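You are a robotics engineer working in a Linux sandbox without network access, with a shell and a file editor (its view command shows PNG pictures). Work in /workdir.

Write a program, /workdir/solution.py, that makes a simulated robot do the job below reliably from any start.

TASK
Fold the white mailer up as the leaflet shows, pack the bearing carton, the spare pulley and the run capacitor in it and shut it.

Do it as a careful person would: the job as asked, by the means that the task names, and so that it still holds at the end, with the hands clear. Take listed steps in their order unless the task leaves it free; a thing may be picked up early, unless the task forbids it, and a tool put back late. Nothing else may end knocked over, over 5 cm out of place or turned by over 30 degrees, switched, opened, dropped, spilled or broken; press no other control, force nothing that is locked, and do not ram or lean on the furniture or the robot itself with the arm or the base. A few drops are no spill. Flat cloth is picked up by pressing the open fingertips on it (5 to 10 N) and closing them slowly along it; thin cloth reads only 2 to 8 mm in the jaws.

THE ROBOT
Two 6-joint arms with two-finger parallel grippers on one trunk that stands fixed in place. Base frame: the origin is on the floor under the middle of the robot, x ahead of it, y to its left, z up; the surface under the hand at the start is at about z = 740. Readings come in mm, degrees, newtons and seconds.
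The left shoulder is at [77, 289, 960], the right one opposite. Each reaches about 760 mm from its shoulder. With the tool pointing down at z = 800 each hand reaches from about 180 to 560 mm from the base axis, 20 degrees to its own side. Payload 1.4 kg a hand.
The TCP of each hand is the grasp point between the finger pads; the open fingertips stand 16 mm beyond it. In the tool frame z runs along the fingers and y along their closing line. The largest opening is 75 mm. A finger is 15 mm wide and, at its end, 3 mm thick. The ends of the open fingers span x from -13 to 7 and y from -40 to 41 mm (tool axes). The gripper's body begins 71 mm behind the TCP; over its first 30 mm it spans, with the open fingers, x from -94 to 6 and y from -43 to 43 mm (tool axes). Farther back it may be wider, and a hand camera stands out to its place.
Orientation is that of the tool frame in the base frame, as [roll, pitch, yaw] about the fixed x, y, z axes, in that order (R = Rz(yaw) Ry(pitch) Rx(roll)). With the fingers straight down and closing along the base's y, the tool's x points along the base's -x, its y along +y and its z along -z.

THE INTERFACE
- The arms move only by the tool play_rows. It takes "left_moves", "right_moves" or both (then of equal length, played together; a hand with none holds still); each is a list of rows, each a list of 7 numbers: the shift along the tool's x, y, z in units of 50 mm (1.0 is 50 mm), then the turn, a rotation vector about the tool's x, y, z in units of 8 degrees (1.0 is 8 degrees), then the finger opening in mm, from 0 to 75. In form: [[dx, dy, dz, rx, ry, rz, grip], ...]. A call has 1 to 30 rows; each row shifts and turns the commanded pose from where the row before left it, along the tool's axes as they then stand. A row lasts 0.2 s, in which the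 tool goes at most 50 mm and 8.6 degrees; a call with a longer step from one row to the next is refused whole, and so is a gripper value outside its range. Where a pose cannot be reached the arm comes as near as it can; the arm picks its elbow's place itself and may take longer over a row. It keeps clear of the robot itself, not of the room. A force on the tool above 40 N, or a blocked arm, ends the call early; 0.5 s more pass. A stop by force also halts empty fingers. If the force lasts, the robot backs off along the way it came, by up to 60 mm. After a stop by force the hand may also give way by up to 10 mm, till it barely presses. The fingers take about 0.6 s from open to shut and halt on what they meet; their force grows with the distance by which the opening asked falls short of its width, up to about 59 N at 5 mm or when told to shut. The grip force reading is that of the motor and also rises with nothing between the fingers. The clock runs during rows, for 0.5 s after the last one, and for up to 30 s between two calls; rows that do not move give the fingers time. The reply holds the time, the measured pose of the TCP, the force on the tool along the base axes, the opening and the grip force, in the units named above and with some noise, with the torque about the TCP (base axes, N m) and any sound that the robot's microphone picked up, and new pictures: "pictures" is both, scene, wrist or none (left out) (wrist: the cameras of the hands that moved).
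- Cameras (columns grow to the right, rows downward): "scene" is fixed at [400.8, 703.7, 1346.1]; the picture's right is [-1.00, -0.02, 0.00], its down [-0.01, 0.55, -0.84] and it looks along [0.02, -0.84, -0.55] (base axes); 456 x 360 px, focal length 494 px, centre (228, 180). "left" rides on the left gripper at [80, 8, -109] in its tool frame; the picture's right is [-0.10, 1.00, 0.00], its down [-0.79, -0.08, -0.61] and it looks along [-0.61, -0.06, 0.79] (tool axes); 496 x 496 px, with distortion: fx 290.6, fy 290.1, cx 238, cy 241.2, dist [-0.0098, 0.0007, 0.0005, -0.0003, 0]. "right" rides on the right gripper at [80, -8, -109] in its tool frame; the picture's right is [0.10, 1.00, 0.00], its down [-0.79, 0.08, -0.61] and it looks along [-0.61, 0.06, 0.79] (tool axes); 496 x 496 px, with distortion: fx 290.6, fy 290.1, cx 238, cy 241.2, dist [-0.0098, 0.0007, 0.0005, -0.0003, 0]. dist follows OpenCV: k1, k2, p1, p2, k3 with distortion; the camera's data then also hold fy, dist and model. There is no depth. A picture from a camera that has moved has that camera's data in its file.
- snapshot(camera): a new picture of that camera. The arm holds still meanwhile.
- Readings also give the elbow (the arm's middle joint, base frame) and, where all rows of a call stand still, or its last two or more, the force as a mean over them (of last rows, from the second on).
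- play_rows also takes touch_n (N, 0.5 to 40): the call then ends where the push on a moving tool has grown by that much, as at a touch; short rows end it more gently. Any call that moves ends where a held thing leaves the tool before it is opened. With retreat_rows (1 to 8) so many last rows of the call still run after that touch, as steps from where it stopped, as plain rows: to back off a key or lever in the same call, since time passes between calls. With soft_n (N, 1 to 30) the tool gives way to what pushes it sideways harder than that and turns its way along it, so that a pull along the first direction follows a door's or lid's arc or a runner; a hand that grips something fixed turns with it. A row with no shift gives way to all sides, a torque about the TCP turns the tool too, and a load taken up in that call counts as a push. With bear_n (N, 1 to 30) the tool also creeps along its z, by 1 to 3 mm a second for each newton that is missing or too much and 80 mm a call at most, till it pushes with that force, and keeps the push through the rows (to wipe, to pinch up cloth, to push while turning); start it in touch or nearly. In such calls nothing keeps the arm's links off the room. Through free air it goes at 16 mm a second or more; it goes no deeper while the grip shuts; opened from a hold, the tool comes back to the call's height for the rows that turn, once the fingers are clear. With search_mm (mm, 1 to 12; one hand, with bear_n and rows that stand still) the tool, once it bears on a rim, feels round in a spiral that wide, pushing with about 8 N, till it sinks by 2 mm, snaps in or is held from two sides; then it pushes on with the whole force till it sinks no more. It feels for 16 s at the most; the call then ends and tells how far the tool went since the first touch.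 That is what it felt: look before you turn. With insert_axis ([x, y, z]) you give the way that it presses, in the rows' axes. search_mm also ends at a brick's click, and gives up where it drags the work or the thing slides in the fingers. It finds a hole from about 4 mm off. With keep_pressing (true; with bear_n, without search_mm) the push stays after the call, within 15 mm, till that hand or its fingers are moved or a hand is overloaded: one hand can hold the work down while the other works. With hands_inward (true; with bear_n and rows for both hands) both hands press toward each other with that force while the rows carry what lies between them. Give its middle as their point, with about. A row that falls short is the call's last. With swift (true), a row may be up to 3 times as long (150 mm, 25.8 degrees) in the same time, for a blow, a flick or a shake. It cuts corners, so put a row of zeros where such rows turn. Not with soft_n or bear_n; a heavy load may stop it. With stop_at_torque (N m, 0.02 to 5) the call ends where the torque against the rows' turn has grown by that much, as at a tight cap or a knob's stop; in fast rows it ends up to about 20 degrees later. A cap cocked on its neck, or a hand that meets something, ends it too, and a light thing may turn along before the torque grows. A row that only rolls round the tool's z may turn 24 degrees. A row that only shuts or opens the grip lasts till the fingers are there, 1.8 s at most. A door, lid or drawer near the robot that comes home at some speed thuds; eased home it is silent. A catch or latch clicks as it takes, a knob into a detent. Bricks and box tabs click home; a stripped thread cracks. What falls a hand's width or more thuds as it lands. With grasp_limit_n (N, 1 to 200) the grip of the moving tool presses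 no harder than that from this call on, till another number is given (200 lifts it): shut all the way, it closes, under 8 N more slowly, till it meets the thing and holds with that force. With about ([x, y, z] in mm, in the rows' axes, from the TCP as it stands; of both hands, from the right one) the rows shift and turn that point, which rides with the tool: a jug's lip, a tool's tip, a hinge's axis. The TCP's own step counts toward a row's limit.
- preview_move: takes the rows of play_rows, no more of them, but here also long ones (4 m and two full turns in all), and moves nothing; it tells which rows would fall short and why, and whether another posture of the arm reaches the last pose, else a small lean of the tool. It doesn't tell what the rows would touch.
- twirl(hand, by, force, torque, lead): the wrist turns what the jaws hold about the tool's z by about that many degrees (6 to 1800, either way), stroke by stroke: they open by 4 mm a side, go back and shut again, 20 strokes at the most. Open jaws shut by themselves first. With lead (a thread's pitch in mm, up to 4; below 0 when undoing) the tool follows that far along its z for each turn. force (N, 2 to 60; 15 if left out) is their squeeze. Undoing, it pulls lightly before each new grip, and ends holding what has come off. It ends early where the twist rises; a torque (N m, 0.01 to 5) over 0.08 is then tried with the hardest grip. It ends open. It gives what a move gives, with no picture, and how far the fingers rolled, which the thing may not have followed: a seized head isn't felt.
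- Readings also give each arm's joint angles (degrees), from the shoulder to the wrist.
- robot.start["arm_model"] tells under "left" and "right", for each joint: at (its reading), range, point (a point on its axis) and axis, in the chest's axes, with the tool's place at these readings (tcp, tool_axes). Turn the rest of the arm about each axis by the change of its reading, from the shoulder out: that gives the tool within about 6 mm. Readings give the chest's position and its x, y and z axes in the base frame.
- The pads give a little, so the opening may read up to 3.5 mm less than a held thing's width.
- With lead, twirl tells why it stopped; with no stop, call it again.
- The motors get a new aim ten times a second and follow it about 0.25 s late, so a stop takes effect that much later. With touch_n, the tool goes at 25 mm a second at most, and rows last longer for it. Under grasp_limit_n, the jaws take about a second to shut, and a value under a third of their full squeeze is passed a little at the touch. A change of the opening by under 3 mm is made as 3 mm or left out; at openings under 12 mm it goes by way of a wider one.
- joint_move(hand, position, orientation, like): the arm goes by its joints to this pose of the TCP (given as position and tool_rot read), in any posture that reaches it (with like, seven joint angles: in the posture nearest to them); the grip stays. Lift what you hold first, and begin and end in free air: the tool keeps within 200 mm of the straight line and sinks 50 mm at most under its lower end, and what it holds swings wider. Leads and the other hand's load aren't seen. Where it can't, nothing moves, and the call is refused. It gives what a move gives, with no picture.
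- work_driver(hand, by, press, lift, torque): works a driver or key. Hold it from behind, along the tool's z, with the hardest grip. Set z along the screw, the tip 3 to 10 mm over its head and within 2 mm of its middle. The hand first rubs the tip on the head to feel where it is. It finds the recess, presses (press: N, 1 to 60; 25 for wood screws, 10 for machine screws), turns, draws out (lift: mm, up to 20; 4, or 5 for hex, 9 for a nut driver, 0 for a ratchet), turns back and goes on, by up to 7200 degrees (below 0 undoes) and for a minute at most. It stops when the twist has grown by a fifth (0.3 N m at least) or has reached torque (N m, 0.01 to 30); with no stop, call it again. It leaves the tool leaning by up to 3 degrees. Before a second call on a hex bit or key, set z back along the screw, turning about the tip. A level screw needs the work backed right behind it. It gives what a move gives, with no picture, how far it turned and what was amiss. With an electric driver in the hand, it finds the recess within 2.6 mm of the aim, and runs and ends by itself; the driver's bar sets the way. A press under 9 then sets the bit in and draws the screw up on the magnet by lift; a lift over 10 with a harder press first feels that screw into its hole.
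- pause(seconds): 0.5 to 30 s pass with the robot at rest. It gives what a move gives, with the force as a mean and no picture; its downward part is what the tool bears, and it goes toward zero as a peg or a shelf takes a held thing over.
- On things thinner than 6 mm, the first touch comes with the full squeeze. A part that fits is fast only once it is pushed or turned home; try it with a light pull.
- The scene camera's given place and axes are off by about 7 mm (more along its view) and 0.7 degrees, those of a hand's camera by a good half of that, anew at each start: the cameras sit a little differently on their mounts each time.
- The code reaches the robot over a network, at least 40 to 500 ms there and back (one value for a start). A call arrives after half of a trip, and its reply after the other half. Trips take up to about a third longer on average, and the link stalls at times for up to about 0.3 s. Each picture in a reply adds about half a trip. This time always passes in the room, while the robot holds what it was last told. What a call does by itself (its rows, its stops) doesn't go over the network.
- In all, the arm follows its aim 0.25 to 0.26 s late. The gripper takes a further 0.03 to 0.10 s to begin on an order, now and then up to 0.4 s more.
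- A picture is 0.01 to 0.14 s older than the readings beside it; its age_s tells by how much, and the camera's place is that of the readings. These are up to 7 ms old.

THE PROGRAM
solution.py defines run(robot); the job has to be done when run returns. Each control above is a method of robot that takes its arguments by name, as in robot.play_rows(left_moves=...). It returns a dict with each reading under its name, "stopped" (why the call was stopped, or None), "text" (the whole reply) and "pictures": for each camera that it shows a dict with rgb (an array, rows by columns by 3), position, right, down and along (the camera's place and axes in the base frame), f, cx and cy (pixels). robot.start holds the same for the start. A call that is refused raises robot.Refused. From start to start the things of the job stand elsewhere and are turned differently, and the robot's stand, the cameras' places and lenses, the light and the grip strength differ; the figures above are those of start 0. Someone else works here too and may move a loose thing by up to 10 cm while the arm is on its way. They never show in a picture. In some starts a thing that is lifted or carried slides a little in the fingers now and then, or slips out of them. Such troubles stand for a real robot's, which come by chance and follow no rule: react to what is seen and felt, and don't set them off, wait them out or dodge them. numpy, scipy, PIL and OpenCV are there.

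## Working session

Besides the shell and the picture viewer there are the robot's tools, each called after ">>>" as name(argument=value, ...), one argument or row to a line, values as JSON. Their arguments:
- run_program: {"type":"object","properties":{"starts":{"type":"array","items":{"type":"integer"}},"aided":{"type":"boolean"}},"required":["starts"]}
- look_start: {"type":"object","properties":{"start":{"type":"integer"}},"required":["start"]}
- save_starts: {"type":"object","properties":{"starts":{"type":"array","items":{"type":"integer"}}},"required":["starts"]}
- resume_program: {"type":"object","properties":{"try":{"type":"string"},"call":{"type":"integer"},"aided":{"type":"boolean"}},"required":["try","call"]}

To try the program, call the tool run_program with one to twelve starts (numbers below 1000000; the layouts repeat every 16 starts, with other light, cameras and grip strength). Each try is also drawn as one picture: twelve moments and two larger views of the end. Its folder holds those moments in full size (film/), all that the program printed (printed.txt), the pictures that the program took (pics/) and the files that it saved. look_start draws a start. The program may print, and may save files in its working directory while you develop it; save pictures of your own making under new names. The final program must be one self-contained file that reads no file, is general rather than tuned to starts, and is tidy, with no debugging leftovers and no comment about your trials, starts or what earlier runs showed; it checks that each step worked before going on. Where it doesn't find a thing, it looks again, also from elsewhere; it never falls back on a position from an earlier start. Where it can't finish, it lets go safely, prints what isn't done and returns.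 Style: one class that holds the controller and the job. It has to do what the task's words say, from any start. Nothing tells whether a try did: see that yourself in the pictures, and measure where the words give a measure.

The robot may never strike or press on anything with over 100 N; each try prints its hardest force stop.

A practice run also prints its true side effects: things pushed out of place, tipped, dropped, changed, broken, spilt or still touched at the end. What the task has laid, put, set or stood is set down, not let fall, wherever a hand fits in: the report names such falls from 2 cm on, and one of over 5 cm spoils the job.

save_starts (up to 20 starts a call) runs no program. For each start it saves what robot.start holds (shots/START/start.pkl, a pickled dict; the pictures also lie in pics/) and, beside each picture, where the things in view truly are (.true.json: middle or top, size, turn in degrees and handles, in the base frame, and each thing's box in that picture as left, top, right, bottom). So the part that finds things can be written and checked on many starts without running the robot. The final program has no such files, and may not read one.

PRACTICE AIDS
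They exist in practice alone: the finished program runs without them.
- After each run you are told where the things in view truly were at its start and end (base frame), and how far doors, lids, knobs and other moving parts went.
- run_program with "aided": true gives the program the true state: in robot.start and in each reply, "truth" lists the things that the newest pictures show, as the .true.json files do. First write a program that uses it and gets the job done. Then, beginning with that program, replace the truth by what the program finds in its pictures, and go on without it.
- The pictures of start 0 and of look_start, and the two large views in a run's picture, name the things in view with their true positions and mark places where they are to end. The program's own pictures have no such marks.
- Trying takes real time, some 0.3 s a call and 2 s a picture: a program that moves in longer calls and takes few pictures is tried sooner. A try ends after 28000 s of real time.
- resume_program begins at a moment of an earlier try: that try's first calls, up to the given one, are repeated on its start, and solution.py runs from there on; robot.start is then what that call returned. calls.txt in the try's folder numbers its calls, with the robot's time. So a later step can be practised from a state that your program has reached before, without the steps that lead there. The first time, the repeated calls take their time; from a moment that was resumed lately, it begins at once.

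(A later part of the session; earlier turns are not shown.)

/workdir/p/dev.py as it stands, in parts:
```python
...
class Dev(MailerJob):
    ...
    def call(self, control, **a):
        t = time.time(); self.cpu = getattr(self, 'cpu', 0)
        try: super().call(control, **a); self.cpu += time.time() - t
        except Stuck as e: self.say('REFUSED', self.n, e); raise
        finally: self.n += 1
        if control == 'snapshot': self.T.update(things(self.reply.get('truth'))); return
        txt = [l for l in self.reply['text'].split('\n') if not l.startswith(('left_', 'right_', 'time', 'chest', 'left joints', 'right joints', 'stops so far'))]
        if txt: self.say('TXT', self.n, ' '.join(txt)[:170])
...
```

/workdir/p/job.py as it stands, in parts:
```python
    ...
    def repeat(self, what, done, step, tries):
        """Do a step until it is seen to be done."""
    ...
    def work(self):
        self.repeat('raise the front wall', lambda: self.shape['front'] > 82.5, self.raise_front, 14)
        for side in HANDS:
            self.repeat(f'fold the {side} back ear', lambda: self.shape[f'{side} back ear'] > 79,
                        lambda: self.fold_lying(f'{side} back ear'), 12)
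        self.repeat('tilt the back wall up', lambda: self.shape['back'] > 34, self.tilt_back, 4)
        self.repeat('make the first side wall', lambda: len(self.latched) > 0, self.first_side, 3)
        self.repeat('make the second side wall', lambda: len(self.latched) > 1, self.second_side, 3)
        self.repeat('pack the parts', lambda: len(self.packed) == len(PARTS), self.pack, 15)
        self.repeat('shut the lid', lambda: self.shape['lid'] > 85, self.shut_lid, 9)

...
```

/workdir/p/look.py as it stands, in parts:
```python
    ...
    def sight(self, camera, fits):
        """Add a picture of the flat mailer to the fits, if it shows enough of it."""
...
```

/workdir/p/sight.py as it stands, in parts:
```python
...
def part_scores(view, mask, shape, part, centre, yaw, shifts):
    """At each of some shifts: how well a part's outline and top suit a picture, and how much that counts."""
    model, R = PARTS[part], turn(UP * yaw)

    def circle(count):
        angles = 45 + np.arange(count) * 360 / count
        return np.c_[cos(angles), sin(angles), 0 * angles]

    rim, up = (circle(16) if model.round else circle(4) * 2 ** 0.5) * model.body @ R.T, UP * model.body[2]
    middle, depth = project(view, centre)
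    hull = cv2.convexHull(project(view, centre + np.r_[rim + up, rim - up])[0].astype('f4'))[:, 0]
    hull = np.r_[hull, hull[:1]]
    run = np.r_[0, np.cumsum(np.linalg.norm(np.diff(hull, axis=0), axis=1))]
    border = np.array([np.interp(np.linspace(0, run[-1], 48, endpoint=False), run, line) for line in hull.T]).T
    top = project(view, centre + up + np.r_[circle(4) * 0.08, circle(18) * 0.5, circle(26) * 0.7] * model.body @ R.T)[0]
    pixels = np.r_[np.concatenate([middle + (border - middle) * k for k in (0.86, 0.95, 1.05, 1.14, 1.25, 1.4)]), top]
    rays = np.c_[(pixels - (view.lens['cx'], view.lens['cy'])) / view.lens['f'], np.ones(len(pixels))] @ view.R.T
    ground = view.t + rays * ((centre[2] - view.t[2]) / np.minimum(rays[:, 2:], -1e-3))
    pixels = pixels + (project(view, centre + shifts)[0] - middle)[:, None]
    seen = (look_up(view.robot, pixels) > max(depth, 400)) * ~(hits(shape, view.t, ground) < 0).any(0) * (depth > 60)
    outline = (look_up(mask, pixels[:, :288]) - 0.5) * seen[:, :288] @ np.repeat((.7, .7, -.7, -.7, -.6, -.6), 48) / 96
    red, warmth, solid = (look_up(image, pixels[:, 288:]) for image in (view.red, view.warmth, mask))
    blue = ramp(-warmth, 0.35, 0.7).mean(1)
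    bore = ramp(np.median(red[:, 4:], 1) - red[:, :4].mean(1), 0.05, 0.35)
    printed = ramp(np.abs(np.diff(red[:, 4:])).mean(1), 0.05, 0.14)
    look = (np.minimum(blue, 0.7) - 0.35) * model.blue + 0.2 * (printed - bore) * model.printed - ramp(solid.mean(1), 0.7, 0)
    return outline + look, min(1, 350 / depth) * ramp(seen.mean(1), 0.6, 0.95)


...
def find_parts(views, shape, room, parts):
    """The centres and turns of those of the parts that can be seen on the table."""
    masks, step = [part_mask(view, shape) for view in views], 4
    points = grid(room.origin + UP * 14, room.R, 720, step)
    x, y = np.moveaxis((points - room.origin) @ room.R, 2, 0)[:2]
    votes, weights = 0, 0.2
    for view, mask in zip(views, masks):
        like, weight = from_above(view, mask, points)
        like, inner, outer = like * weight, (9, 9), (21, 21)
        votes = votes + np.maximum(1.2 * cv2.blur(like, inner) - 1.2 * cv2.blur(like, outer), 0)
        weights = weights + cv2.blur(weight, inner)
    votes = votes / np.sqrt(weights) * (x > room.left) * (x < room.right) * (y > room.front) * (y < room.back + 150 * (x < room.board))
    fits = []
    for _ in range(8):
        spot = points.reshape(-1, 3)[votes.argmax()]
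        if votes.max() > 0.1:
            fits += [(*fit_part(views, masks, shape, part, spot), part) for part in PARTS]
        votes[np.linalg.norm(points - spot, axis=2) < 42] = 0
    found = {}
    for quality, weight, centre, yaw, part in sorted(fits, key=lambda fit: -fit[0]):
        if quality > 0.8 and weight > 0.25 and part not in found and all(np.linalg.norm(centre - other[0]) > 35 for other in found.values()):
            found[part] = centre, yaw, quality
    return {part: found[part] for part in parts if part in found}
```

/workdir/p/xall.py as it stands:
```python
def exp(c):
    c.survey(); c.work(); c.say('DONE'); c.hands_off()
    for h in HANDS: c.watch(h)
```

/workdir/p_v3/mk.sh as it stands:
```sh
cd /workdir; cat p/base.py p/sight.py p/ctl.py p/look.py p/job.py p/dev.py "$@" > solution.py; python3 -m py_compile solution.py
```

>>> run_program(
  starts=[2,9,6,13],
  aided=true,
)

```text
start 2: the program ran to its end; ended at 264 s after 154 calls; force stops 3, the hardest at 40 N; side effects: none; picture: runs/053_start2/film.png
truly, at the start (base frame, mm): white mailer middle [319.0, -343.0, 741.0], turned -118.0 degrees; bearing carton middle [552.0, -261.0, 749.0], turned 9.0 degrees; white mailer inside top [323.0, -345.0, 743.0], turned -118.0 degrees; spare pulley middle [681.0, -288.0, 749.0], turned -32.0 degrees; run capacitor middle [576.0, 7.0, 750.0], turned -114.0 degrees; white mailer front wall middle [240.0, -301.0, 741.0], turned to 0.0 degrees (shut 90.0, open 0.0); white mailer left front ear middle [295.0, -199.0, 741.0], turned to -0.0 degrees (shut 90.0, open 0.0); white mailer left outer wall middle [378.0, -232.0, 741.0], turned to -0.0 degrees (shut 90.0, open 0.0); white mailer back wall middle [400.0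, -385.0, 741.0], turned to -0.0 degrees (shut 90.0, open 0.0); white mailer right front ear middle [186.0, -404.0, 741.0], turned to -0.0 degrees (shut 90.0, open 0.0); white mailer left wall top middle [394.0, -202.0, 741.0], turned to 0.0 degrees (shut 90.0, open 0.0); white mailer right outer wall middle [261.0, -453.0, 741.0], turned to -0.0 degrees (shut 90.0, open 0.0); white mailer left back ear middle [453.0, -282.0, 741.0], turned to 0.0 degrees (shut 90.0, open 0.0); white mailer left inner wall middle [410.0, -171.0, 741.0], turned to 0.0 degrees (shut 90.0, open 0.0); white mailer right wall top middle [245.0, -484.0, 741.0], turned to 0.0 degrees (shut 90.0, open 0.0); white mailer right back ear middle [344.0, -487.0, 741.0], turned to 0.0 degrees (shut 90.0, open 0.0)
truly, at the end (base frame, mm): white mailer middle [328.0, -351.0, 742.0], turned -119.0 degrees; bearing carton middle [552.0, -261.0, 749.0], turned 9.0 degrees; white mailer inside top [332.0, -353.0, 743.0], turned -119.0 degrees; spare pulley middle [681.0, -288.0, 749.0], turned -32.0 degrees; run capacitor middle [576.0, 7.0, 750.0], turned -114.0 degrees; white mailer front wall middle [255.0, -310.0, 761.0], turned to 38.4 degrees (shut 90.0, open 0.0); white mailer left front ear middle [313.0, -209.0, 760.0], turned to 0.0 degrees (shut 90.0, open 0.0); white mailer left outer wall middle [389.0, -241.0, 742.0], turned to 0.1 degrees (shut 90.0, open 0.0); white mailer right front ear middle [200.0, -412.0, 760.0], turned to 0.0 degrees (shut 90.0, open 0.0); white mailer left wall top middle [406.0, -211.0, 742.0], turned to -0.0 degrees (shut 90.0, open 0.0); white mailer back wall middle [407.0, -395.0, 742.0], turned to -0.0 degrees (shut 90.0, open 0.0); white mailer right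 outer wall middle [267.0, -460.0, 742.0], turned to 0.1 degrees (shut 90.0, open 0.0); white mailer left inner wall middle [423.0, -181.0, 742.0], turned to -0.0 degrees (shut 90.0, open 0.0); white mailer left back ear middle [463.0, -293.0, 742.0], turned to 0.2 degrees (shut 90.0, open 0.0); white mailer right wall top middle [251.0, -490.0, 742.0], turned to -0.1 degrees (shut 90.0, open 0.0); white mailer right back ear middle [350.0, -496.0, 742.0], turned to 0.0 degrees (shut 90.0, open 0.0)
truly, parts that move: white mailer front wall turns from 90 (shut) to 0 (open) degrees: 0 at the start, 0 to 77.4 on the way, 38.4 at the end; white mailer left front ear turns from 90 (shut) to 0 (open) degrees: -0 at the start, -0 to -0 on the way, 0 at the end; white mailer left outer wall turns from 90 (shut) to 0 (open) degrees: -0 at the start, -0 to 0.6 on the way, 0.1 at the end; white mailer back wall turns from 90 (shut) to 0 (open) degrees: -0 at the start, -0.3 to -0 on the way, -0 at the end; white mailer right front ear turns from 90 (shut) to 0 (open) degrees: -0 at the start, -0 to -0 on the way, 0 at the end; white mailer left wall top turns from 90 (shut) to 0 (open) degrees: 0 at the start, 0 to 0 on the way, -0 at the end; white mailer right outer wall turns from 90 (shut) to 0 (open) degrees: -0 at the start, -0 to 0.7 on the way, 0.1 at the end; white mailer left back ear turns from 90 (shut) to 0 (open) degrees: 0 at the start, 0 to 0.2 on the way, 0.2 at the end

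start 9: the program ran to its end; ended at 246 s after 157 calls; force stops 1, the hardest at 40 N; side effects: none; picture: runs/053_start9/film.png
truly, at the start (base frame, mm): white mailer middle [326.0, -196.0, 741.0], turned -162.0 degrees; bearing carton middle [663.0, -6.0, 749.0], turned -21.0 degrees; white mailer inside top [327.0, -199.0, 743.0], turned -162.0 degrees; spare pulley middle [735.0, -198.0, 749.0], turned 52.0 degrees; run capacitor middle [614.0, 66.0, 750.0], turned -118.0 degrees; white mailer back wall middle [353.0, -282.0, 741.0], turned to -0.0 degrees (shut 90.0, open 0.0); white mailer right outer wall middle [207.0, -234.0, 741.0], turned to -0.0 degrees (shut 90.0, open 0.0); white mailer right back ear middle [242.0, -316.0, 741.0], turned to 0.0 degrees (shut 90.0, open 0.0); white mailer front wall middle [298.0, -110.0, 741.0], turned to 0.0 degrees (shut 90.0, open 0.0); white mailer right wall top middle [173.0, -245.0, 741.0], turned to 0.0 degrees (shut 90.0, open 0.0); white mailer left outer wall middle [444.0, -157.0, 741.0], turned to -0.0 degrees (shut 90.0, open 0.0); white mailer left back ear middle [463.0, -245.0, 741.0], turned to 0.0 degrees (shut 90.0, open 0.0); white mailer lid middle [381.0, -366.0, 741.0], turned to -0.0 degrees (shut 90.0, open 0.0); white mailer right front ear middle [188.0, -146.0, 741.0], turned to -0.0 degrees (shut 90.0, open 0.0); white mailer right lid wing middle [281.0, -399.0, 741.0], turned to 0.0 degrees (shut 90.0, open 0.0); white mailer right inner wall middle [141.0, -255.0, 741.0], turned to 0.0 degrees (shut 90.0, open 0.0)
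truly, at the end (base frame, mm): white mailer middle [328.0, -202.0, 741.0], turned -162.0 degrees; bearing carton middle [663.0, -6.0, 749.0], turned -21.0 degrees; white mailer inside top [329.0, -206.0, 743.0], turned -162.0 degrees; spare pulley middle [735.0, -198.0, 749.0], turned 52.0 degrees; run capacitor middle [614.0, 66.0, 750.0], turned -118.0 degrees; white mailer front wall middle [308.0, -138.0, 772.0], turned to 75.5 degrees (shut 90.0, open 0.0); white mailer left front ear middle [418.0, -103.0, 771.0], turned to -1.3 degrees (shut 90.0, open 0.0); white mailer left outer wall middle [447.0, -164.0, 742.0], turned to 0.1 degrees (shut 90.0, open 0.0); white mailer right front ear middle [197.0, -173.0, 771.0], turned to -1.3 degrees (shut 90.0, open 0.0); white mailer left wall top middle [480.0, -154.0, 742.0], turned to -0.1 degrees (shut 90.0, open 0.0); white mailer back wall middle [355.0, -289.0, 741.0], turned to -0.0 degrees (shut 90.0, open 0.0); white mailer right outer wall middle [209.0, -240.0, 742.0], turned to 0.1 degrees (shut 90.0, open 0.0); white mailer left inner wall middle [513.0, -143.0, 742.0], turned to -0.1 degrees (shut 90.0, open 0.0); white mailer left back ear middle [466.0, -252.0, 742.0], turned to 0.2 degrees (shut 90.0, open 0.0); white mailer right wall top middle [175.0, -251.0, 742.0], turned to -0.1 degrees (shut 90.0, open 0.0); white mailer right back ear middle [244.0, -322.0, 742.0], turned to 0.2 degrees (shut 90.0, open 0.0)
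truly, parts that move: white mailer back wall turns from 90 (shut) to 0 (open) degrees: -0 at the start, -0.2 to -0 on the way, -0 at the end; white mailer right outer wall turns from 90 (shut) to 0 (open) degrees: -0 at the start, -0 to 0.4 on the way, 0.1 at the end; white mailer right back ear turns from 90 (shut) to 0 (open) degrees: 0 at the start, 0 to 0.2 on the way, 0.2 at the end; white mailer front wall turns from 90 (shut) to 0 (open) degrees: 0 at the start, 0 to 140.4 on the way, 75.5 at the end; white mailer right wall top turns from 90 (shut) to 0 (open) degrees: 0 at the start, -0.1 to 0 on the way, -0.1 at the end; white mailer left outer wall turns from 90 (shut) to 0 (open) degrees: -0 at the start, -0 to 0.8 on the way, 0.1 at the end; white mailer left back ear turns from 90 (shut) to 0 (open) degrees: 0 at the start, 0 to 0.2 on the way, 0.2 at the end; white mailer lid turns from 90 (shut) to 0 (open) degrees: -0 at the start, -0 to -0 on the way, -0 at the end

start 6: the program ran to its end; ended at 243 s after 163 calls; force stops 0; side effects: none; picture: runs/053_start6/film.png
truly, at the start (base frame, mm): white mailer middle [330.0, -189.0, 741.0], turned -158.0 degrees; bearing carton middle [659.0, -232.0, 749.0], turned -117.0 degrees; white mailer inside top [332.0, -193.0, 743.0], turned -158.0 degrees; spare pulley middle [633.0, -75.0, 749.0], turned -42.0 degrees; run capacitor middle [514.0, 59.0, 750.0], turned 7.0 degrees; white mailer right back ear middle [256.0, -316.0, 741.0], turned to 0.0 degrees (shut 90.0, open 0.0); white mailer back wall middle [364.0, -273.0, 741.0], turned to -0.0 degrees (shut 90.0, open 0.0); white mailer right outer wall middle [214.0, -237.0, 741.0], turned to -0.0 degrees (shut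 90.0, open 0.0); white mailer right wall top middle [182.0, -250.0, 741.0], turned to 0.0 degrees (shut 90.0, open 0.0); white mailer right lid wing middle [301.0, -396.0, 741.0], turned to 0.0 degrees (shut 90.0, open 0.0); white mailer lid middle [398.0, -355.0, 741.0], turned to -0.0 degrees (shut 90.0, open 0.0); white mailer right inner wall middle [150.0, -263.0, 741.0], turned to 0.0 degrees (shut 90.0, open 0.0); white mailer right front ear middle [189.0, -151.0, 741.0], turned to -0.0 degrees (shut 90.0, open 0.0); white mailer front wall middle [296.0, -106.0, 741.0], turned to 0.0 degrees (shut 90.0, open 0.0); white mailer left back ear middle [471.0, -228.0, 741.0], turned to 0.0 degrees (shut 90.0, open 0.0); white mailer left outer wall middle [446.0, -142.0, 741.0], turned to -0.0 degrees (shut 90.0, open 0.0)
truly, at the end (base frame, mm): white mailer middle [314.0, -197.0, 742.0], turned -160.0 degrees; bearing carton middle [659.0, -232.0, 749.0], turned -117.0 degrees; white mailer inside top [315.0, -201.0, 743.0], turned -160.0 degrees; spare pulley middle [633.0, -75.0, 749.0], turned -42.0 degrees; run capacitor middle [514.0, 59.0, 750.0], turned 7.0 degrees; white mailer left back ear middle [440.0, -246.0, 765.0], turned to 63.3 degrees (shut 90.0, open 0.0); white mailer left outer wall middle [431.0, -154.0, 742.0], turned to 0.1 degrees (shut 90.0, open 0.0); white mailer left wall top middle [464.0, -142.0, 742.0], turned to -0.1 degrees (shut 90.0, open 0.0); white mailer left lid wing middle [475.0, -330.0, 742.0], turned to 0.6 degrees (shut 90.0, open 0.0); white mailer back wall middle [345.0, -282.0, 741.0], turned to -0.0 degrees (shut 90.0, open 0.0); white mailer left inner wall middle [496.0, -131.0, 742.0], turned to -0.1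 degrees (shut 90.0, open 0.0); white mailer lid middle [375.0, -366.0, 742.0], turned to 0.0 degrees (shut 90.0, open 0.0); white mailer left front ear middle [393.0, -73.0, 742.0], turned to 0.0 degrees (shut 90.0, open 0.0); white mailer front wall middle [283.0, -112.0, 742.0], turned to -0.0 degrees (shut 90.0, open 0.0); white mailer tuck flap middle [404.0, -446.0, 742.0], turned to -0.0 degrees (shut 90.0, open 0.0); white mailer right back ear middle [235.0, -320.0, 742.0], turned to 0.4 degrees (shut 90.0, open 0.0)
truly, parts that move: white mailer right back ear turns from 90 (shut) to 0 (open) degrees: 0 at the start, 0 to 0.4 on the way, 0.4 at the end; white mailer back wall turns from 90 (shut) to 0 (open) degrees: -0 at the start, -0 to 0.2 on the way, -0 at the end; white mailer right outer wall turns from 90 (shut) to 0 (open) degrees: -0 at the start, -0 to -0 on the way, -0 at the end; white mailer right wall top turns from 90 (shut) to 0 (open) degrees: 0 at the start, 0 to 0 on the way, 0 at the end; white mailer right lid wing turns from 90 (shut) to 0 (open) degrees: 0 at the start, 0 to 0 on the way, 0 at the end; white mailer lid turns from 90 (shut) to 0 (open) degrees: -0 at the start, -0 to 0.1 on the way, 0 at the end; white mailer right inner wall turns from 90 (shut) to 0 (open) degrees: 0 at the start, 0 to 0 on the way, 0 at the end; white mailer right front ear turns from 90 (shut) to 0 (open) degrees: -0 at the start, -0 to -0 on the way, -0 at the end

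start 13: the program ran to its end; ended at 223 s after 139 calls; force stops 1, the hardest at 40 N; side effects: none; picture: runs/053_start13/film.png
truly, at the start (base frame, mm): white mailer middle [397.0, -221.0, 741.0], turned -166.0 degrees; bearing carton middle [508.0, 82.0, 749.0], turned 50.0 degrees; white mailer inside top [398.0, -225.0, 743.0], turned -166.0 degrees; spare pulley middle [631.0, 51.0, 749.0], turned 122.0 degrees; run capacitor middle [579.0, 144.0, 750.0], turned -42.0 degrees; white mailer front wall middle [376.0, -133.0, 741.0], turned to 0.0 degrees (shut 90.0, open 0.0); white mailer right front ear middle [263.0, -161.0, 741.0], turned to -0.0 degrees (shut 90.0, open 0.0); white mailer right outer wall middle [275.0, -250.0, 741.0], turned to -0.0 degrees (shut 90.0, open 0.0); white mailer right wall top middle [241.0, -258.0, 741.0], turned to 0.0 degrees (shut 90.0, open 0.0); white mailer back wall middle [418.0, -309.0, 741.0], turned to -0.0 degrees (shut 90.0, open 0.0); white mailer right back ear middle [305.0, -335.0, 741.0], turned to 0.0 degrees (shut 90.0, open 0.0); white mailer right inner wall middle [208.0, -266.0, 741.0], turned to 0.0 degrees (shut 90.0, open 0.0); white mailer left front ear middle [489.0, -107.0, 741.0], turned to -0.0 degrees (shut 90.0, open 0.0); white mailer left outer wall middle [518.0, -191.0, 741.0], turned to -0.0 degrees (shut 90.0, open 0.0); white mailer left back ear middle [531.0, -280.0, 741.0], turned to 0.0 degrees (shut 90.0, open 0.0); white mailer left wall top middle [552.0, -183.0, 741.0], turned to 0.0 degrees (shut 90.0, open 0.0)
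truly, at the end (base frame, mm): white mailer middle [399.0, -220.0, 742.0], turned -168.0 degrees; bearing carton middle [508.0, 82.0, 749.0], turned 50.0 degrees; white mailer inside top [400.0, -224.0, 743.0], turned -168.0 degrees; spare pulley middle [631.0, 51.0, 749.0], turned 122.0 degrees; run capacitor middle [579.0, 144.0, 750.0], turned -42.0 degrees; white mailer left back ear middle [513.0, -286.0, 767.0], turned to 73.3 degrees (shut 90.0, open 0.0); white mailer left outer wall middle [522.0, -193.0, 742.0], turned to 0.1 degrees (shut 90.0, open 0.0); white mailer left wall top middle [556.0, -186.0, 742.0], turned to -0.0 degrees (shut 90.0, open 0.0); white mailer left lid wing middle [540.0, -374.0, 742.0], turned to 0.5 degrees (shut 90.0, open 0.0); white mailer back wall middle [418.0, -308.0, 742.0], turned to -0.0 degrees (shut 90.0, open 0.0); white mailer left inner wall middle [589.0, -179.0, 742.0], turned to -0.0 degrees (shut 90.0, open 0.0); white mailer lid middle [437.0, -395.0, 742.0], turned to 0.1 degrees (shut 90.0, open 0.0); white mailer left front ear middle [494.0, -108.0, 742.0], turned to 0.1 degrees (shut 90.0, open 0.0); leaflet middle [659.0, -460.0, 883.0], turned -135.0 degrees; white mailer front wall middle [380.0, -131.0, 742.0], turned to 0.0 degrees (shut 90.0, open 0.0); white mailer tuck flap middle [455.0, -478.0, 742.0], turned to 0.0 degrees (shut 90.0, open 0.0)
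truly, parts that move: white mailer front wall turns from 90 (shut) to 0 (open) degrees: 0 at the start, 0 to 0 on the way, 0 at the end; white mailer right front ear turns from 90 (shut) to 0 (open) degrees: -0 at the start, -0 to -0 on the way, -0 at the end; white mailer right outer wall turns from 90 (shut) to 0 (open) degrees: -0 at the start, -0 to -0 on the way, -0 at the end; white mailer right wall top turns from 90 (shut) to 0 (open) degrees: 0 at the start, 0 to 0 on the way, 0 at the end; white mailer back wall turns from 90 (shut) to 0 (open) degrees: -0 at the start, -0 to 0.2 on the way, -0 at the end; white mailer right back ear turns from 90 (shut) to 0 (open) degrees: 0 at the start, 0 to 0.2 on the way, 0.2 at the end; white mailer right inner wall turns from 90 (shut) to 0 (open) degrees: 0 at the start, 0 to 0 on the way, 0 at the end; white mailer left front ear turns from 90 (shut) to 0 (open) degrees: -0 at the start, -0 to 0.1 on the way, 0.1 at the end
```

```bash
cd /workdir; for k in 2 9 6 13; do echo "-- $k $(tail -1 runs/053_start$k/out.txt) $(grep -c . runs/053_start$k/f.txt)"; grep "^#" runs/053_start$k/f.txt | cut -c3-6 | tr '\n' ' '; done; echo; sed 's/  */ /g; s/\[ /[/g; s/\.\([] ]\)/\1/g; s/roll //; s/gap/g/; s/low //' runs/053_start2/f.txt | awk 'NR<=22 || NR>62' | cut -c1-70 | paste - - 
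```

```text
-- 2 END 154 344s, in calls 314s 87
6.62 13.2 26.9 21.7 33.3 38.1 -- 9 END 157 334s, in calls 305s 98
5.77 17.4 23.7 35.4 60.8 75.1 -- 6 END 163 330s, in calls 301s 100
6.82 11.4 20.8 33.8 32.8 62.6 -- 13 END 139 306s, in calls 277s 79
8.01 20.6 31.8 36.1 72.8 
42 P 0 0 1 g 75 75 [-1 0 1] F [0 1 0] 0 	43 P 4 2 2 g 75 75 [-0 -0 0] F [2 -1 2] 0 
44 P 8 2 2 g 75 75 [-1 -1 2] F [1 -0 9] 6 	45 P 12 2 2 g 75 75 [-0 -1 3] F [-1 -1 23] 17 
46 P 16 2 2 g 75 75 [1 -3 2] F [-1 1 27] 20 	49 P 0 13 11 g 70 70 [-1 2 2] F [-2 -2 23] 20 
50 P 4 20 19 g 70 69 [-1 2 1] F [-1 -1 22] 20 	51 P 8 20 19 g 70 69 [-1 2 1] F [-1 -0 23] 20 
52 P 0 16 16 g 75 74 [-2 1 1] F [-1 1 14] 11 	53 P 4 10 10 g 75 75 [-0 1 0] F [-1 -0 1] 0 
54 P 8 6 7 g 75 75 [0 -1 -1] F [1 -0 0] 0 	55 P 12 3 3 g 75 75 [1 1 -1] F [-2 1 -1] 0 
56 P 16 2 2 g 75 75 [1 -1 -2] F [1 1 -0] 0 	# 6.621857812157587
60 P 0 0 1 g 75 75 [-1 0 0] F [1 -0 1] 0 	61 P 4 2 2 g 75 75 [-1 1 1] F [1 1 1] 0 
62 P 8 2 2 g 75 75 [-1 0 2] F [-1 -2 9] 6 	63 P 12 2 2 g 75 75 [-0 -0 2] F [-2 -3 23] 17 
64 P 16 2 2 g 75 75 [-0 -0 2] F [-1 -2 25] 20 	67 P 0 15 14 g 69 68 [-1 3 2] F [-2 -2 21] 20 
69 P 4 31 29 g 68 62 [1 -5 5] F [-1 2 -1] 20 STOP	70 P 0 24 24 g 72 72 [-1 -0 0] F [-1 0 12] 11 
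124 P 4 33 33 g 66 56 [-2 -5 1] F [-1 -1 17] 20 	125 P 8 48 48 g 63 55 [-2 -4 -1] F [-0 -1 17] 20 
126 P 12 40 41 g 64 55 [-3 -4 0] F [-2 2 18] 20 	127 P 16 25 26 g 67 55 [-3 -7 2] F [-1 2 19] 20 
128 P 0 17 19 g 75 74 [-2 -6 1] F [-1 0 17] 14 	129 P 4 11 13 g 75 75 [-1 -6 0] F [-1 -0 7] 3 
130 P 8 7 7 g 75 75 [1 1 -0] F [0 -0 -0] 0 	131 P 12 4 4 g 75 75 [-0 -0 -2] F [1 2 0] 0 
132 P 16 2 2 g 75 75 [-0 -0 -1] F [-0 1 -0] 0 	# 33.39681963991786
136 C 0 2 2 g 75 75 [-1 0 2] F [0 1 1] 0 	137 C 4 2 2 g 75 75 [-1 1 2] F [1 0 0] 0 
138 C 8 2 2 g 75 75 [-1 0 2] F [-1 -1 9] 6 	139 C 12 2 2 g 75 75 [-1 -0 2] F [-2 -2 25] 17 
140 C 16 2 2 g 75 75 [-1 -1 2] F [-2 -2 24] 20 	142 C 0 10 1 g 63 69 [1 2 4] F [-1 1 -0] 20 STOP
143 C 0 20 21 g 54 55 [0 -8 3] F [-1 -2 12] 10 	146 C 4 38 41 g 45 46 [3 -13 5] F [-1 -2 19] 20 
147 C 8 19 22 g 65 64 [3 -13 4] F [-2 0 22] 20 	148 C 12 8 11 g 75 74 [5 -13 1] F [-2 -2 20] 14 
149 C 16 3 6 g 75 75 [5 -14 1] F [-1 -2 9] 3 	150 C 20 2 2 g 75 75 [-1 -1 -2] F [-1 1 -0] 0 
151 C 24 2 2 g 75 75 [-0 -1 -3] F [0 -1 -1] 0 	152 C 28 2 2 g 75 75 [-0 -2 -3] F [0 0 -1] 0 
# 38.182893993133916	
```

```bash
cd /workdir && for k in 2 9 6 13; do echo "-- $k"; sed 's/  */ /g; s/\[ /[/g; s/\.\([] ]\)/\1/g; s/roll //; s/gap/g/; s/low //' runs/053_start$k/f.txt | awk '/^#/{printf "=> %.0f\n",$2; next} ($4>12 && $NF=="20") || /STOP/ {printf "%s r%s/%s g%s/%s d%s,%s,%s Fz%s %s| ",$2,$4,$5,$7,$8,$9,$10,$11,$15,$17}' | tr -d '[]' | cut -c1-260; grep TXT runs/053_start$k/out.txt | cut -c1-90; done
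```

```text
-- 2
P r13/11 g70/70 d-1,2,2 Fz23 | P r20/19 g70/69 d-1,2,1 Fz22 | P r20/19 g70/69 d-1,2,1 Fz23 | => 7
P r15/14 g69/68 d-1,3,2 Fz21 | P r31/29 g68/62 d1,-5,5 Fz-1 STOP| => 13
P r17/17 g68/60 d-1,-3,2 Fz18 | P r32/32 g67/58 d-2,-3,1 Fz17 | P r48/48 g65/58 d-2,-1,-1 Fz16 | P r40/41 g66/58 d-3,-2,0 Fz18 | P r25/26 g68/58 d-3,-4,2 Fz21 | => 27
=> 22
P r17/18 g68/56 d-2,-7,2 Fz20 | P r33/33 g66/56 d-2,-5,1 Fz17 | P r48/48 g63/55 d-2,-4,-1 Fz17 | P r40/41 g64/55 d-3,-4,0 Fz18 | P r25/26 g67/55 d-3,-7,2 Fz19 | => 33
C r10/1 g63/69 d1,2,4 Fz-0 STOP| C r38/41 g45/46 d3,-13,5 Fz19 | C r19/22 g65/64 d3,-13,4 Fz22 | => 38
TXT 68 stopped in row 4 (right hand): the force on the tool passed its limit at 40 N (the 
TXT 104 stopped in row 1 (right hand): the force on the tool passed its limit at 40 N (the
TXT 141 stopped in row 2 (right hand): the force on the tool passed its limit at 40 N (the
TXT 144 stopped in row 4 (right hand): the held thing left the tool; the commanded pose is
-- 9
P r13/11 g70/68 d-1,3,2 Fz22 | P r20/19 g69/68 d-1,3,2 Fz22 | P r20/19 g69/68 d-1,3,2 Fz23 | => 6
P r15/13 g68/67 d-1,3,2 Fz23 | P r31/31 g67/59 d-1,-0,1 Fz21 | P r48/47 g66/58 d-1,-1,1 Fz20 | P r40/41 g66/58 d-1,-1,1 Fz21 | P r25/26 g68/58 d-1,-2,2 Fz22 | => 17
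P r17/18 g67/59 d2,-3,5 Fz0 STOP| => 24
P r17/16 g62/56 d-2,1,2 Fz21 | P r33/32 g61/55 d-2,2,1 Fz20 | P r48/48 g60/54 d-1,1,1 Fz20 | P r40/41 g60/54 d-2,1,2 Fz21 | P r25/25 g62/54 d-2,-0,3 Fz23 | => 35
C r26/25 g63/63 d-1,4,2 Fz23 | C r40/40 g61/60 d-0,1,1 Fz19 | C r48/52 g48/49 d-1,-13,4 Fz18 | C r48/52 g26/35 d-0,-8,9 Fz23 | C r48/49 g26/26 d1,-3,-0 Fz20 | C r33/36 g50/49 d1,-4,2 Fz21 | C r15/17 g70/69 d1,-5,3 Fz25 | => 61
C r15/15 g70/71 d-2,2,2 Fz22 | C r30/30 g66/68 d-2,2,1 Fz22 | C r46/45 g60/58 d-1,1,0 Fz20 | C r48/47 g38/36 d-1,1,-0 Fz20 | C r48/48 g22/20 d-1,-1,0 Fz18 | C r48/49 g17/18 d-0,-4,-0 Fz18 | C r38/41 g45/44 d-1,-5,1 Fz18 | C r19/22 g65/64 d-1,-6,4 Fz24 | => 75
TXT 85 stopped in row 4 (right hand): the force on the tool passed its limit at 40 N (the 
-- 6
P r13/12 g66/66 d5,3,-2 Fz22 | P r20/20 g66/51 d-1,3,-2 Fz21 | P r20/18 g66/27 d-5,2,-1 Fz21 | => 7
P r15/15 g66/52 d-2,2,-1 Fz21 | P r31/31 g63/52 d1,1,-3 Fz22 | P r48/47 g60/50 d3,3,-4 Fz16 | P r40/41 g62/50 d1,2,-3 Fz20 | P r25/26 g64/50 d-2,2,-1 Fz19 | => 11
P r16/16 g64/54 d0,1,-1 Fz22 | P r32/31 g62/51 d3,0,-4 Fz22 | P r48/47 g59/50 d4,1,-4 Fz18 | P r40/41 g60/50 d2,1,-3 Fz20 | P r25/25 g63/50 d-1,1,-2 Fz21 | => 21
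P r17/16 g65/58 d2,2,-1 Fz19 | P r33/32 g62/49 d0,0,-3 Fz21 | P r48/48 g57/48 d1,2,-3 Fz17 | P r40/41 g59/48 d-0,0,-3 Fz18 | P r25/26 g64/48 d-4,1,-1 Fz22 | => 34
C r26/25 g63/64 d4,-1,-3 Fz23 | C r40/39 g60/60 d5,-2,-4 Fz23 | C r48/50 g48/49 d-6,1,-1 Fz15 | C r48/52 g29/35 d-14,1,8 Fz16 | C r48/53 g29/30 d-14,0,12 Fz21 | C r34/37 g50/49 d-8,2,-1 Fz15 | C r16/19 g70/69 d-11,1,-1 Fz19 | => 33
C r13/13 g64/64 d2,0,-2 Fz20 | C r26/25 g62/63 d4,-0,-3 Fz23 | C r40/39 g59/59 d5,-1,-3 Fz22 | C r49/48 g48/48 d4,-2,-5 Fz20 | C r49/48 g28/27 d4,-1,-5 Fz19 | C r49/48 g28/27 d4,-1,-5 Fz19 | C r34/35 g50/49 d2,-0,-1 Fz20 | C r17/18 g70/69 d-1,0,-1 Fz21 | => 63
-- 13
P r13/12 g68/66 d3,0,1 Fz24 | P r20/20 g67/57 d-3,1,1 Fz24 | P r20/18 g67/19 d-10,1,1 Fz23 | => 8
P r15/14 g68/67 d5,2,1 Fz24 | P r32/34 g66/58 d-4,2,4 Fz1 STOP| => 21
P r17/17 g64/59 d2,0,2 Fz15 | P r33/33 g61/49 d-2,1,-1 Fz22 | P r48/52 g56/32 d-14,1,13 Fz-1 STOP| => 32
C r24/24 g62/63 d4,1,0 Fz26 | C r39/39 g59/59 d5,0,-2 Fz23 | C r48/53 g47/47 d-13,2,9 Fz0 STOP| C r33/36 g50/49 d-3,-0,0 Fz21 | C r15/17 g70/70 d-6,1,3 Fz22 | => 36
C r27/27 g63/63 d6,-1,-0 Fz26 | C r45/46 g59/58 d8,-2,-3 Fz24 | C r48/48 g35/34 d7,-2,-5 Fz18 | C r48/48 g18/18 d6,-2,-5 Fz20 | C r48/48 g15/14 d6,-2,-4 Fz20 | C r38/40 g45/44 d4,-1,-2 Fz23 | C r19/20 g65/64 d1,-1,3 Fz24 | => 73
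TXT 68 stopped in row 4 (right hand): the force on the tool passed its limit at 40 N (the 
TXT 88 stopped in row 4 (right hand): the arm was blocked (hand on something outside); the
TXT 107 stopped in row 4 (right hand): the arm was blocked (hand on something outside); th
```

```bash
cd /workdir && python3 - <<'E'
s=open('p/sight.py').read()
s=s.replace("look = (np.minimum(blue, 0.7) - 0.35) * model.blue +","look = (np.minimum(blue * 1.3, 0.8) - 0.35) * model.blue +")
s=s.replace("if quality > 0.8 and weight > 0.25 and part not in found","if quality > 0.88 and weight > 0.25 and part not in found")
open('p/sight.py','w').write(s)
s=open('p/job.py').read()
s=s.replace("self.raise_front, 14)","self.raise_front, 22)").replace("back ear'), 12)","back ear'), 20)")
open('p/job.py','w').write(s)
s=open('p/dev.py').read()
s=s.replace("        t = time.time(); self.cpu = getattr(self, 'cpu', 0)\n","        t = time.time(); self.cpu = getattr(self, 'cpu', 0)\n        if t - self.t0 > 3900: raise TimeoutError\n")
open('p/dev.py','w').write(s)
E
python3 w/t3.py '051*' '052*' '053*' | cut -c1-700; python3 w/dry.py 4 | tail -1 | cut -c1-300; sh p/mk.sh p/xall.py
```

```text
bea 0.2 2 own [0.91, 0.92, 0.93] other [0.43, 0.43, 0.43] margin [0.48, 0.48] err [3.9 4.2]
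bea 0.35 16 own [0.93, 0.96, 0.98] other [0.51, 0.65, 0.72] margin [0.34, 0.42] err [ 2.  13.9]
bea 0.5 23 own [1.01, 1.08, 1.12] other [0.48, 0.52, 0.55] margin [0.58, 0.59] err [2.2 5.1]
bea 0.8 17 own [1.11, 1.16, 1.24] other [0.4, 0.5, 0.54] margin [0.59, 0.65] err [2.2 7.1]
spa 0.2 8 own [0.8, 0.85, 0.9] other [0.89, 0.93, 0.99] margin [-0.19, -0.06] err [2.5 5.8]
spa 0.35 4 own [0.99, 1.01, 1.08] other [1.03, 1.07, 1.07] margin [-0.02, -0.01] err [ 5.2 12.8]
spa 0.5 29 own [0.94, 1.15, 1.17] other [0.89, 1.05, 1.13] margin [0.02, 0.16] err [2.  8.1]
spa 0.8 9 own [1.13, 1.18, 1.35] other [1.01, 1.02, 1.04] margin [0.18, 0.27] err [2.2 5.8]
run 0.2 6 own [0.77, 0.79, 0.85] other [0.64, 0.79, 0.84] margin [0.17, 0.19] err [ 5.8 19.4]
run 0.35 9 own [0.87, 0.89, 1.01] other [0.78, 0.84, 0.85] margin [0.16, 0.17] err [10.2 20.1]
run 0.5 7 own [0.96, 0.99, 1.07] other [0.87, 0.95, 0.95] margin [0.01, 0.06] err [ 5.4 17.1]
run 0.8 18 own [1.14, 1.16, 1.23] other [0.9, 0.95, 0.97] margin [0.2, 0.22] err [2.5 5.4]
[('051_start10/ob36.pkl', 'spa', 0.45, 1.05, 1.06, 12.81)]
['slide[348,75,-52]', 'drag b 417>498', 'slide[396,180,-76]'] 318 36.003544092178345
```

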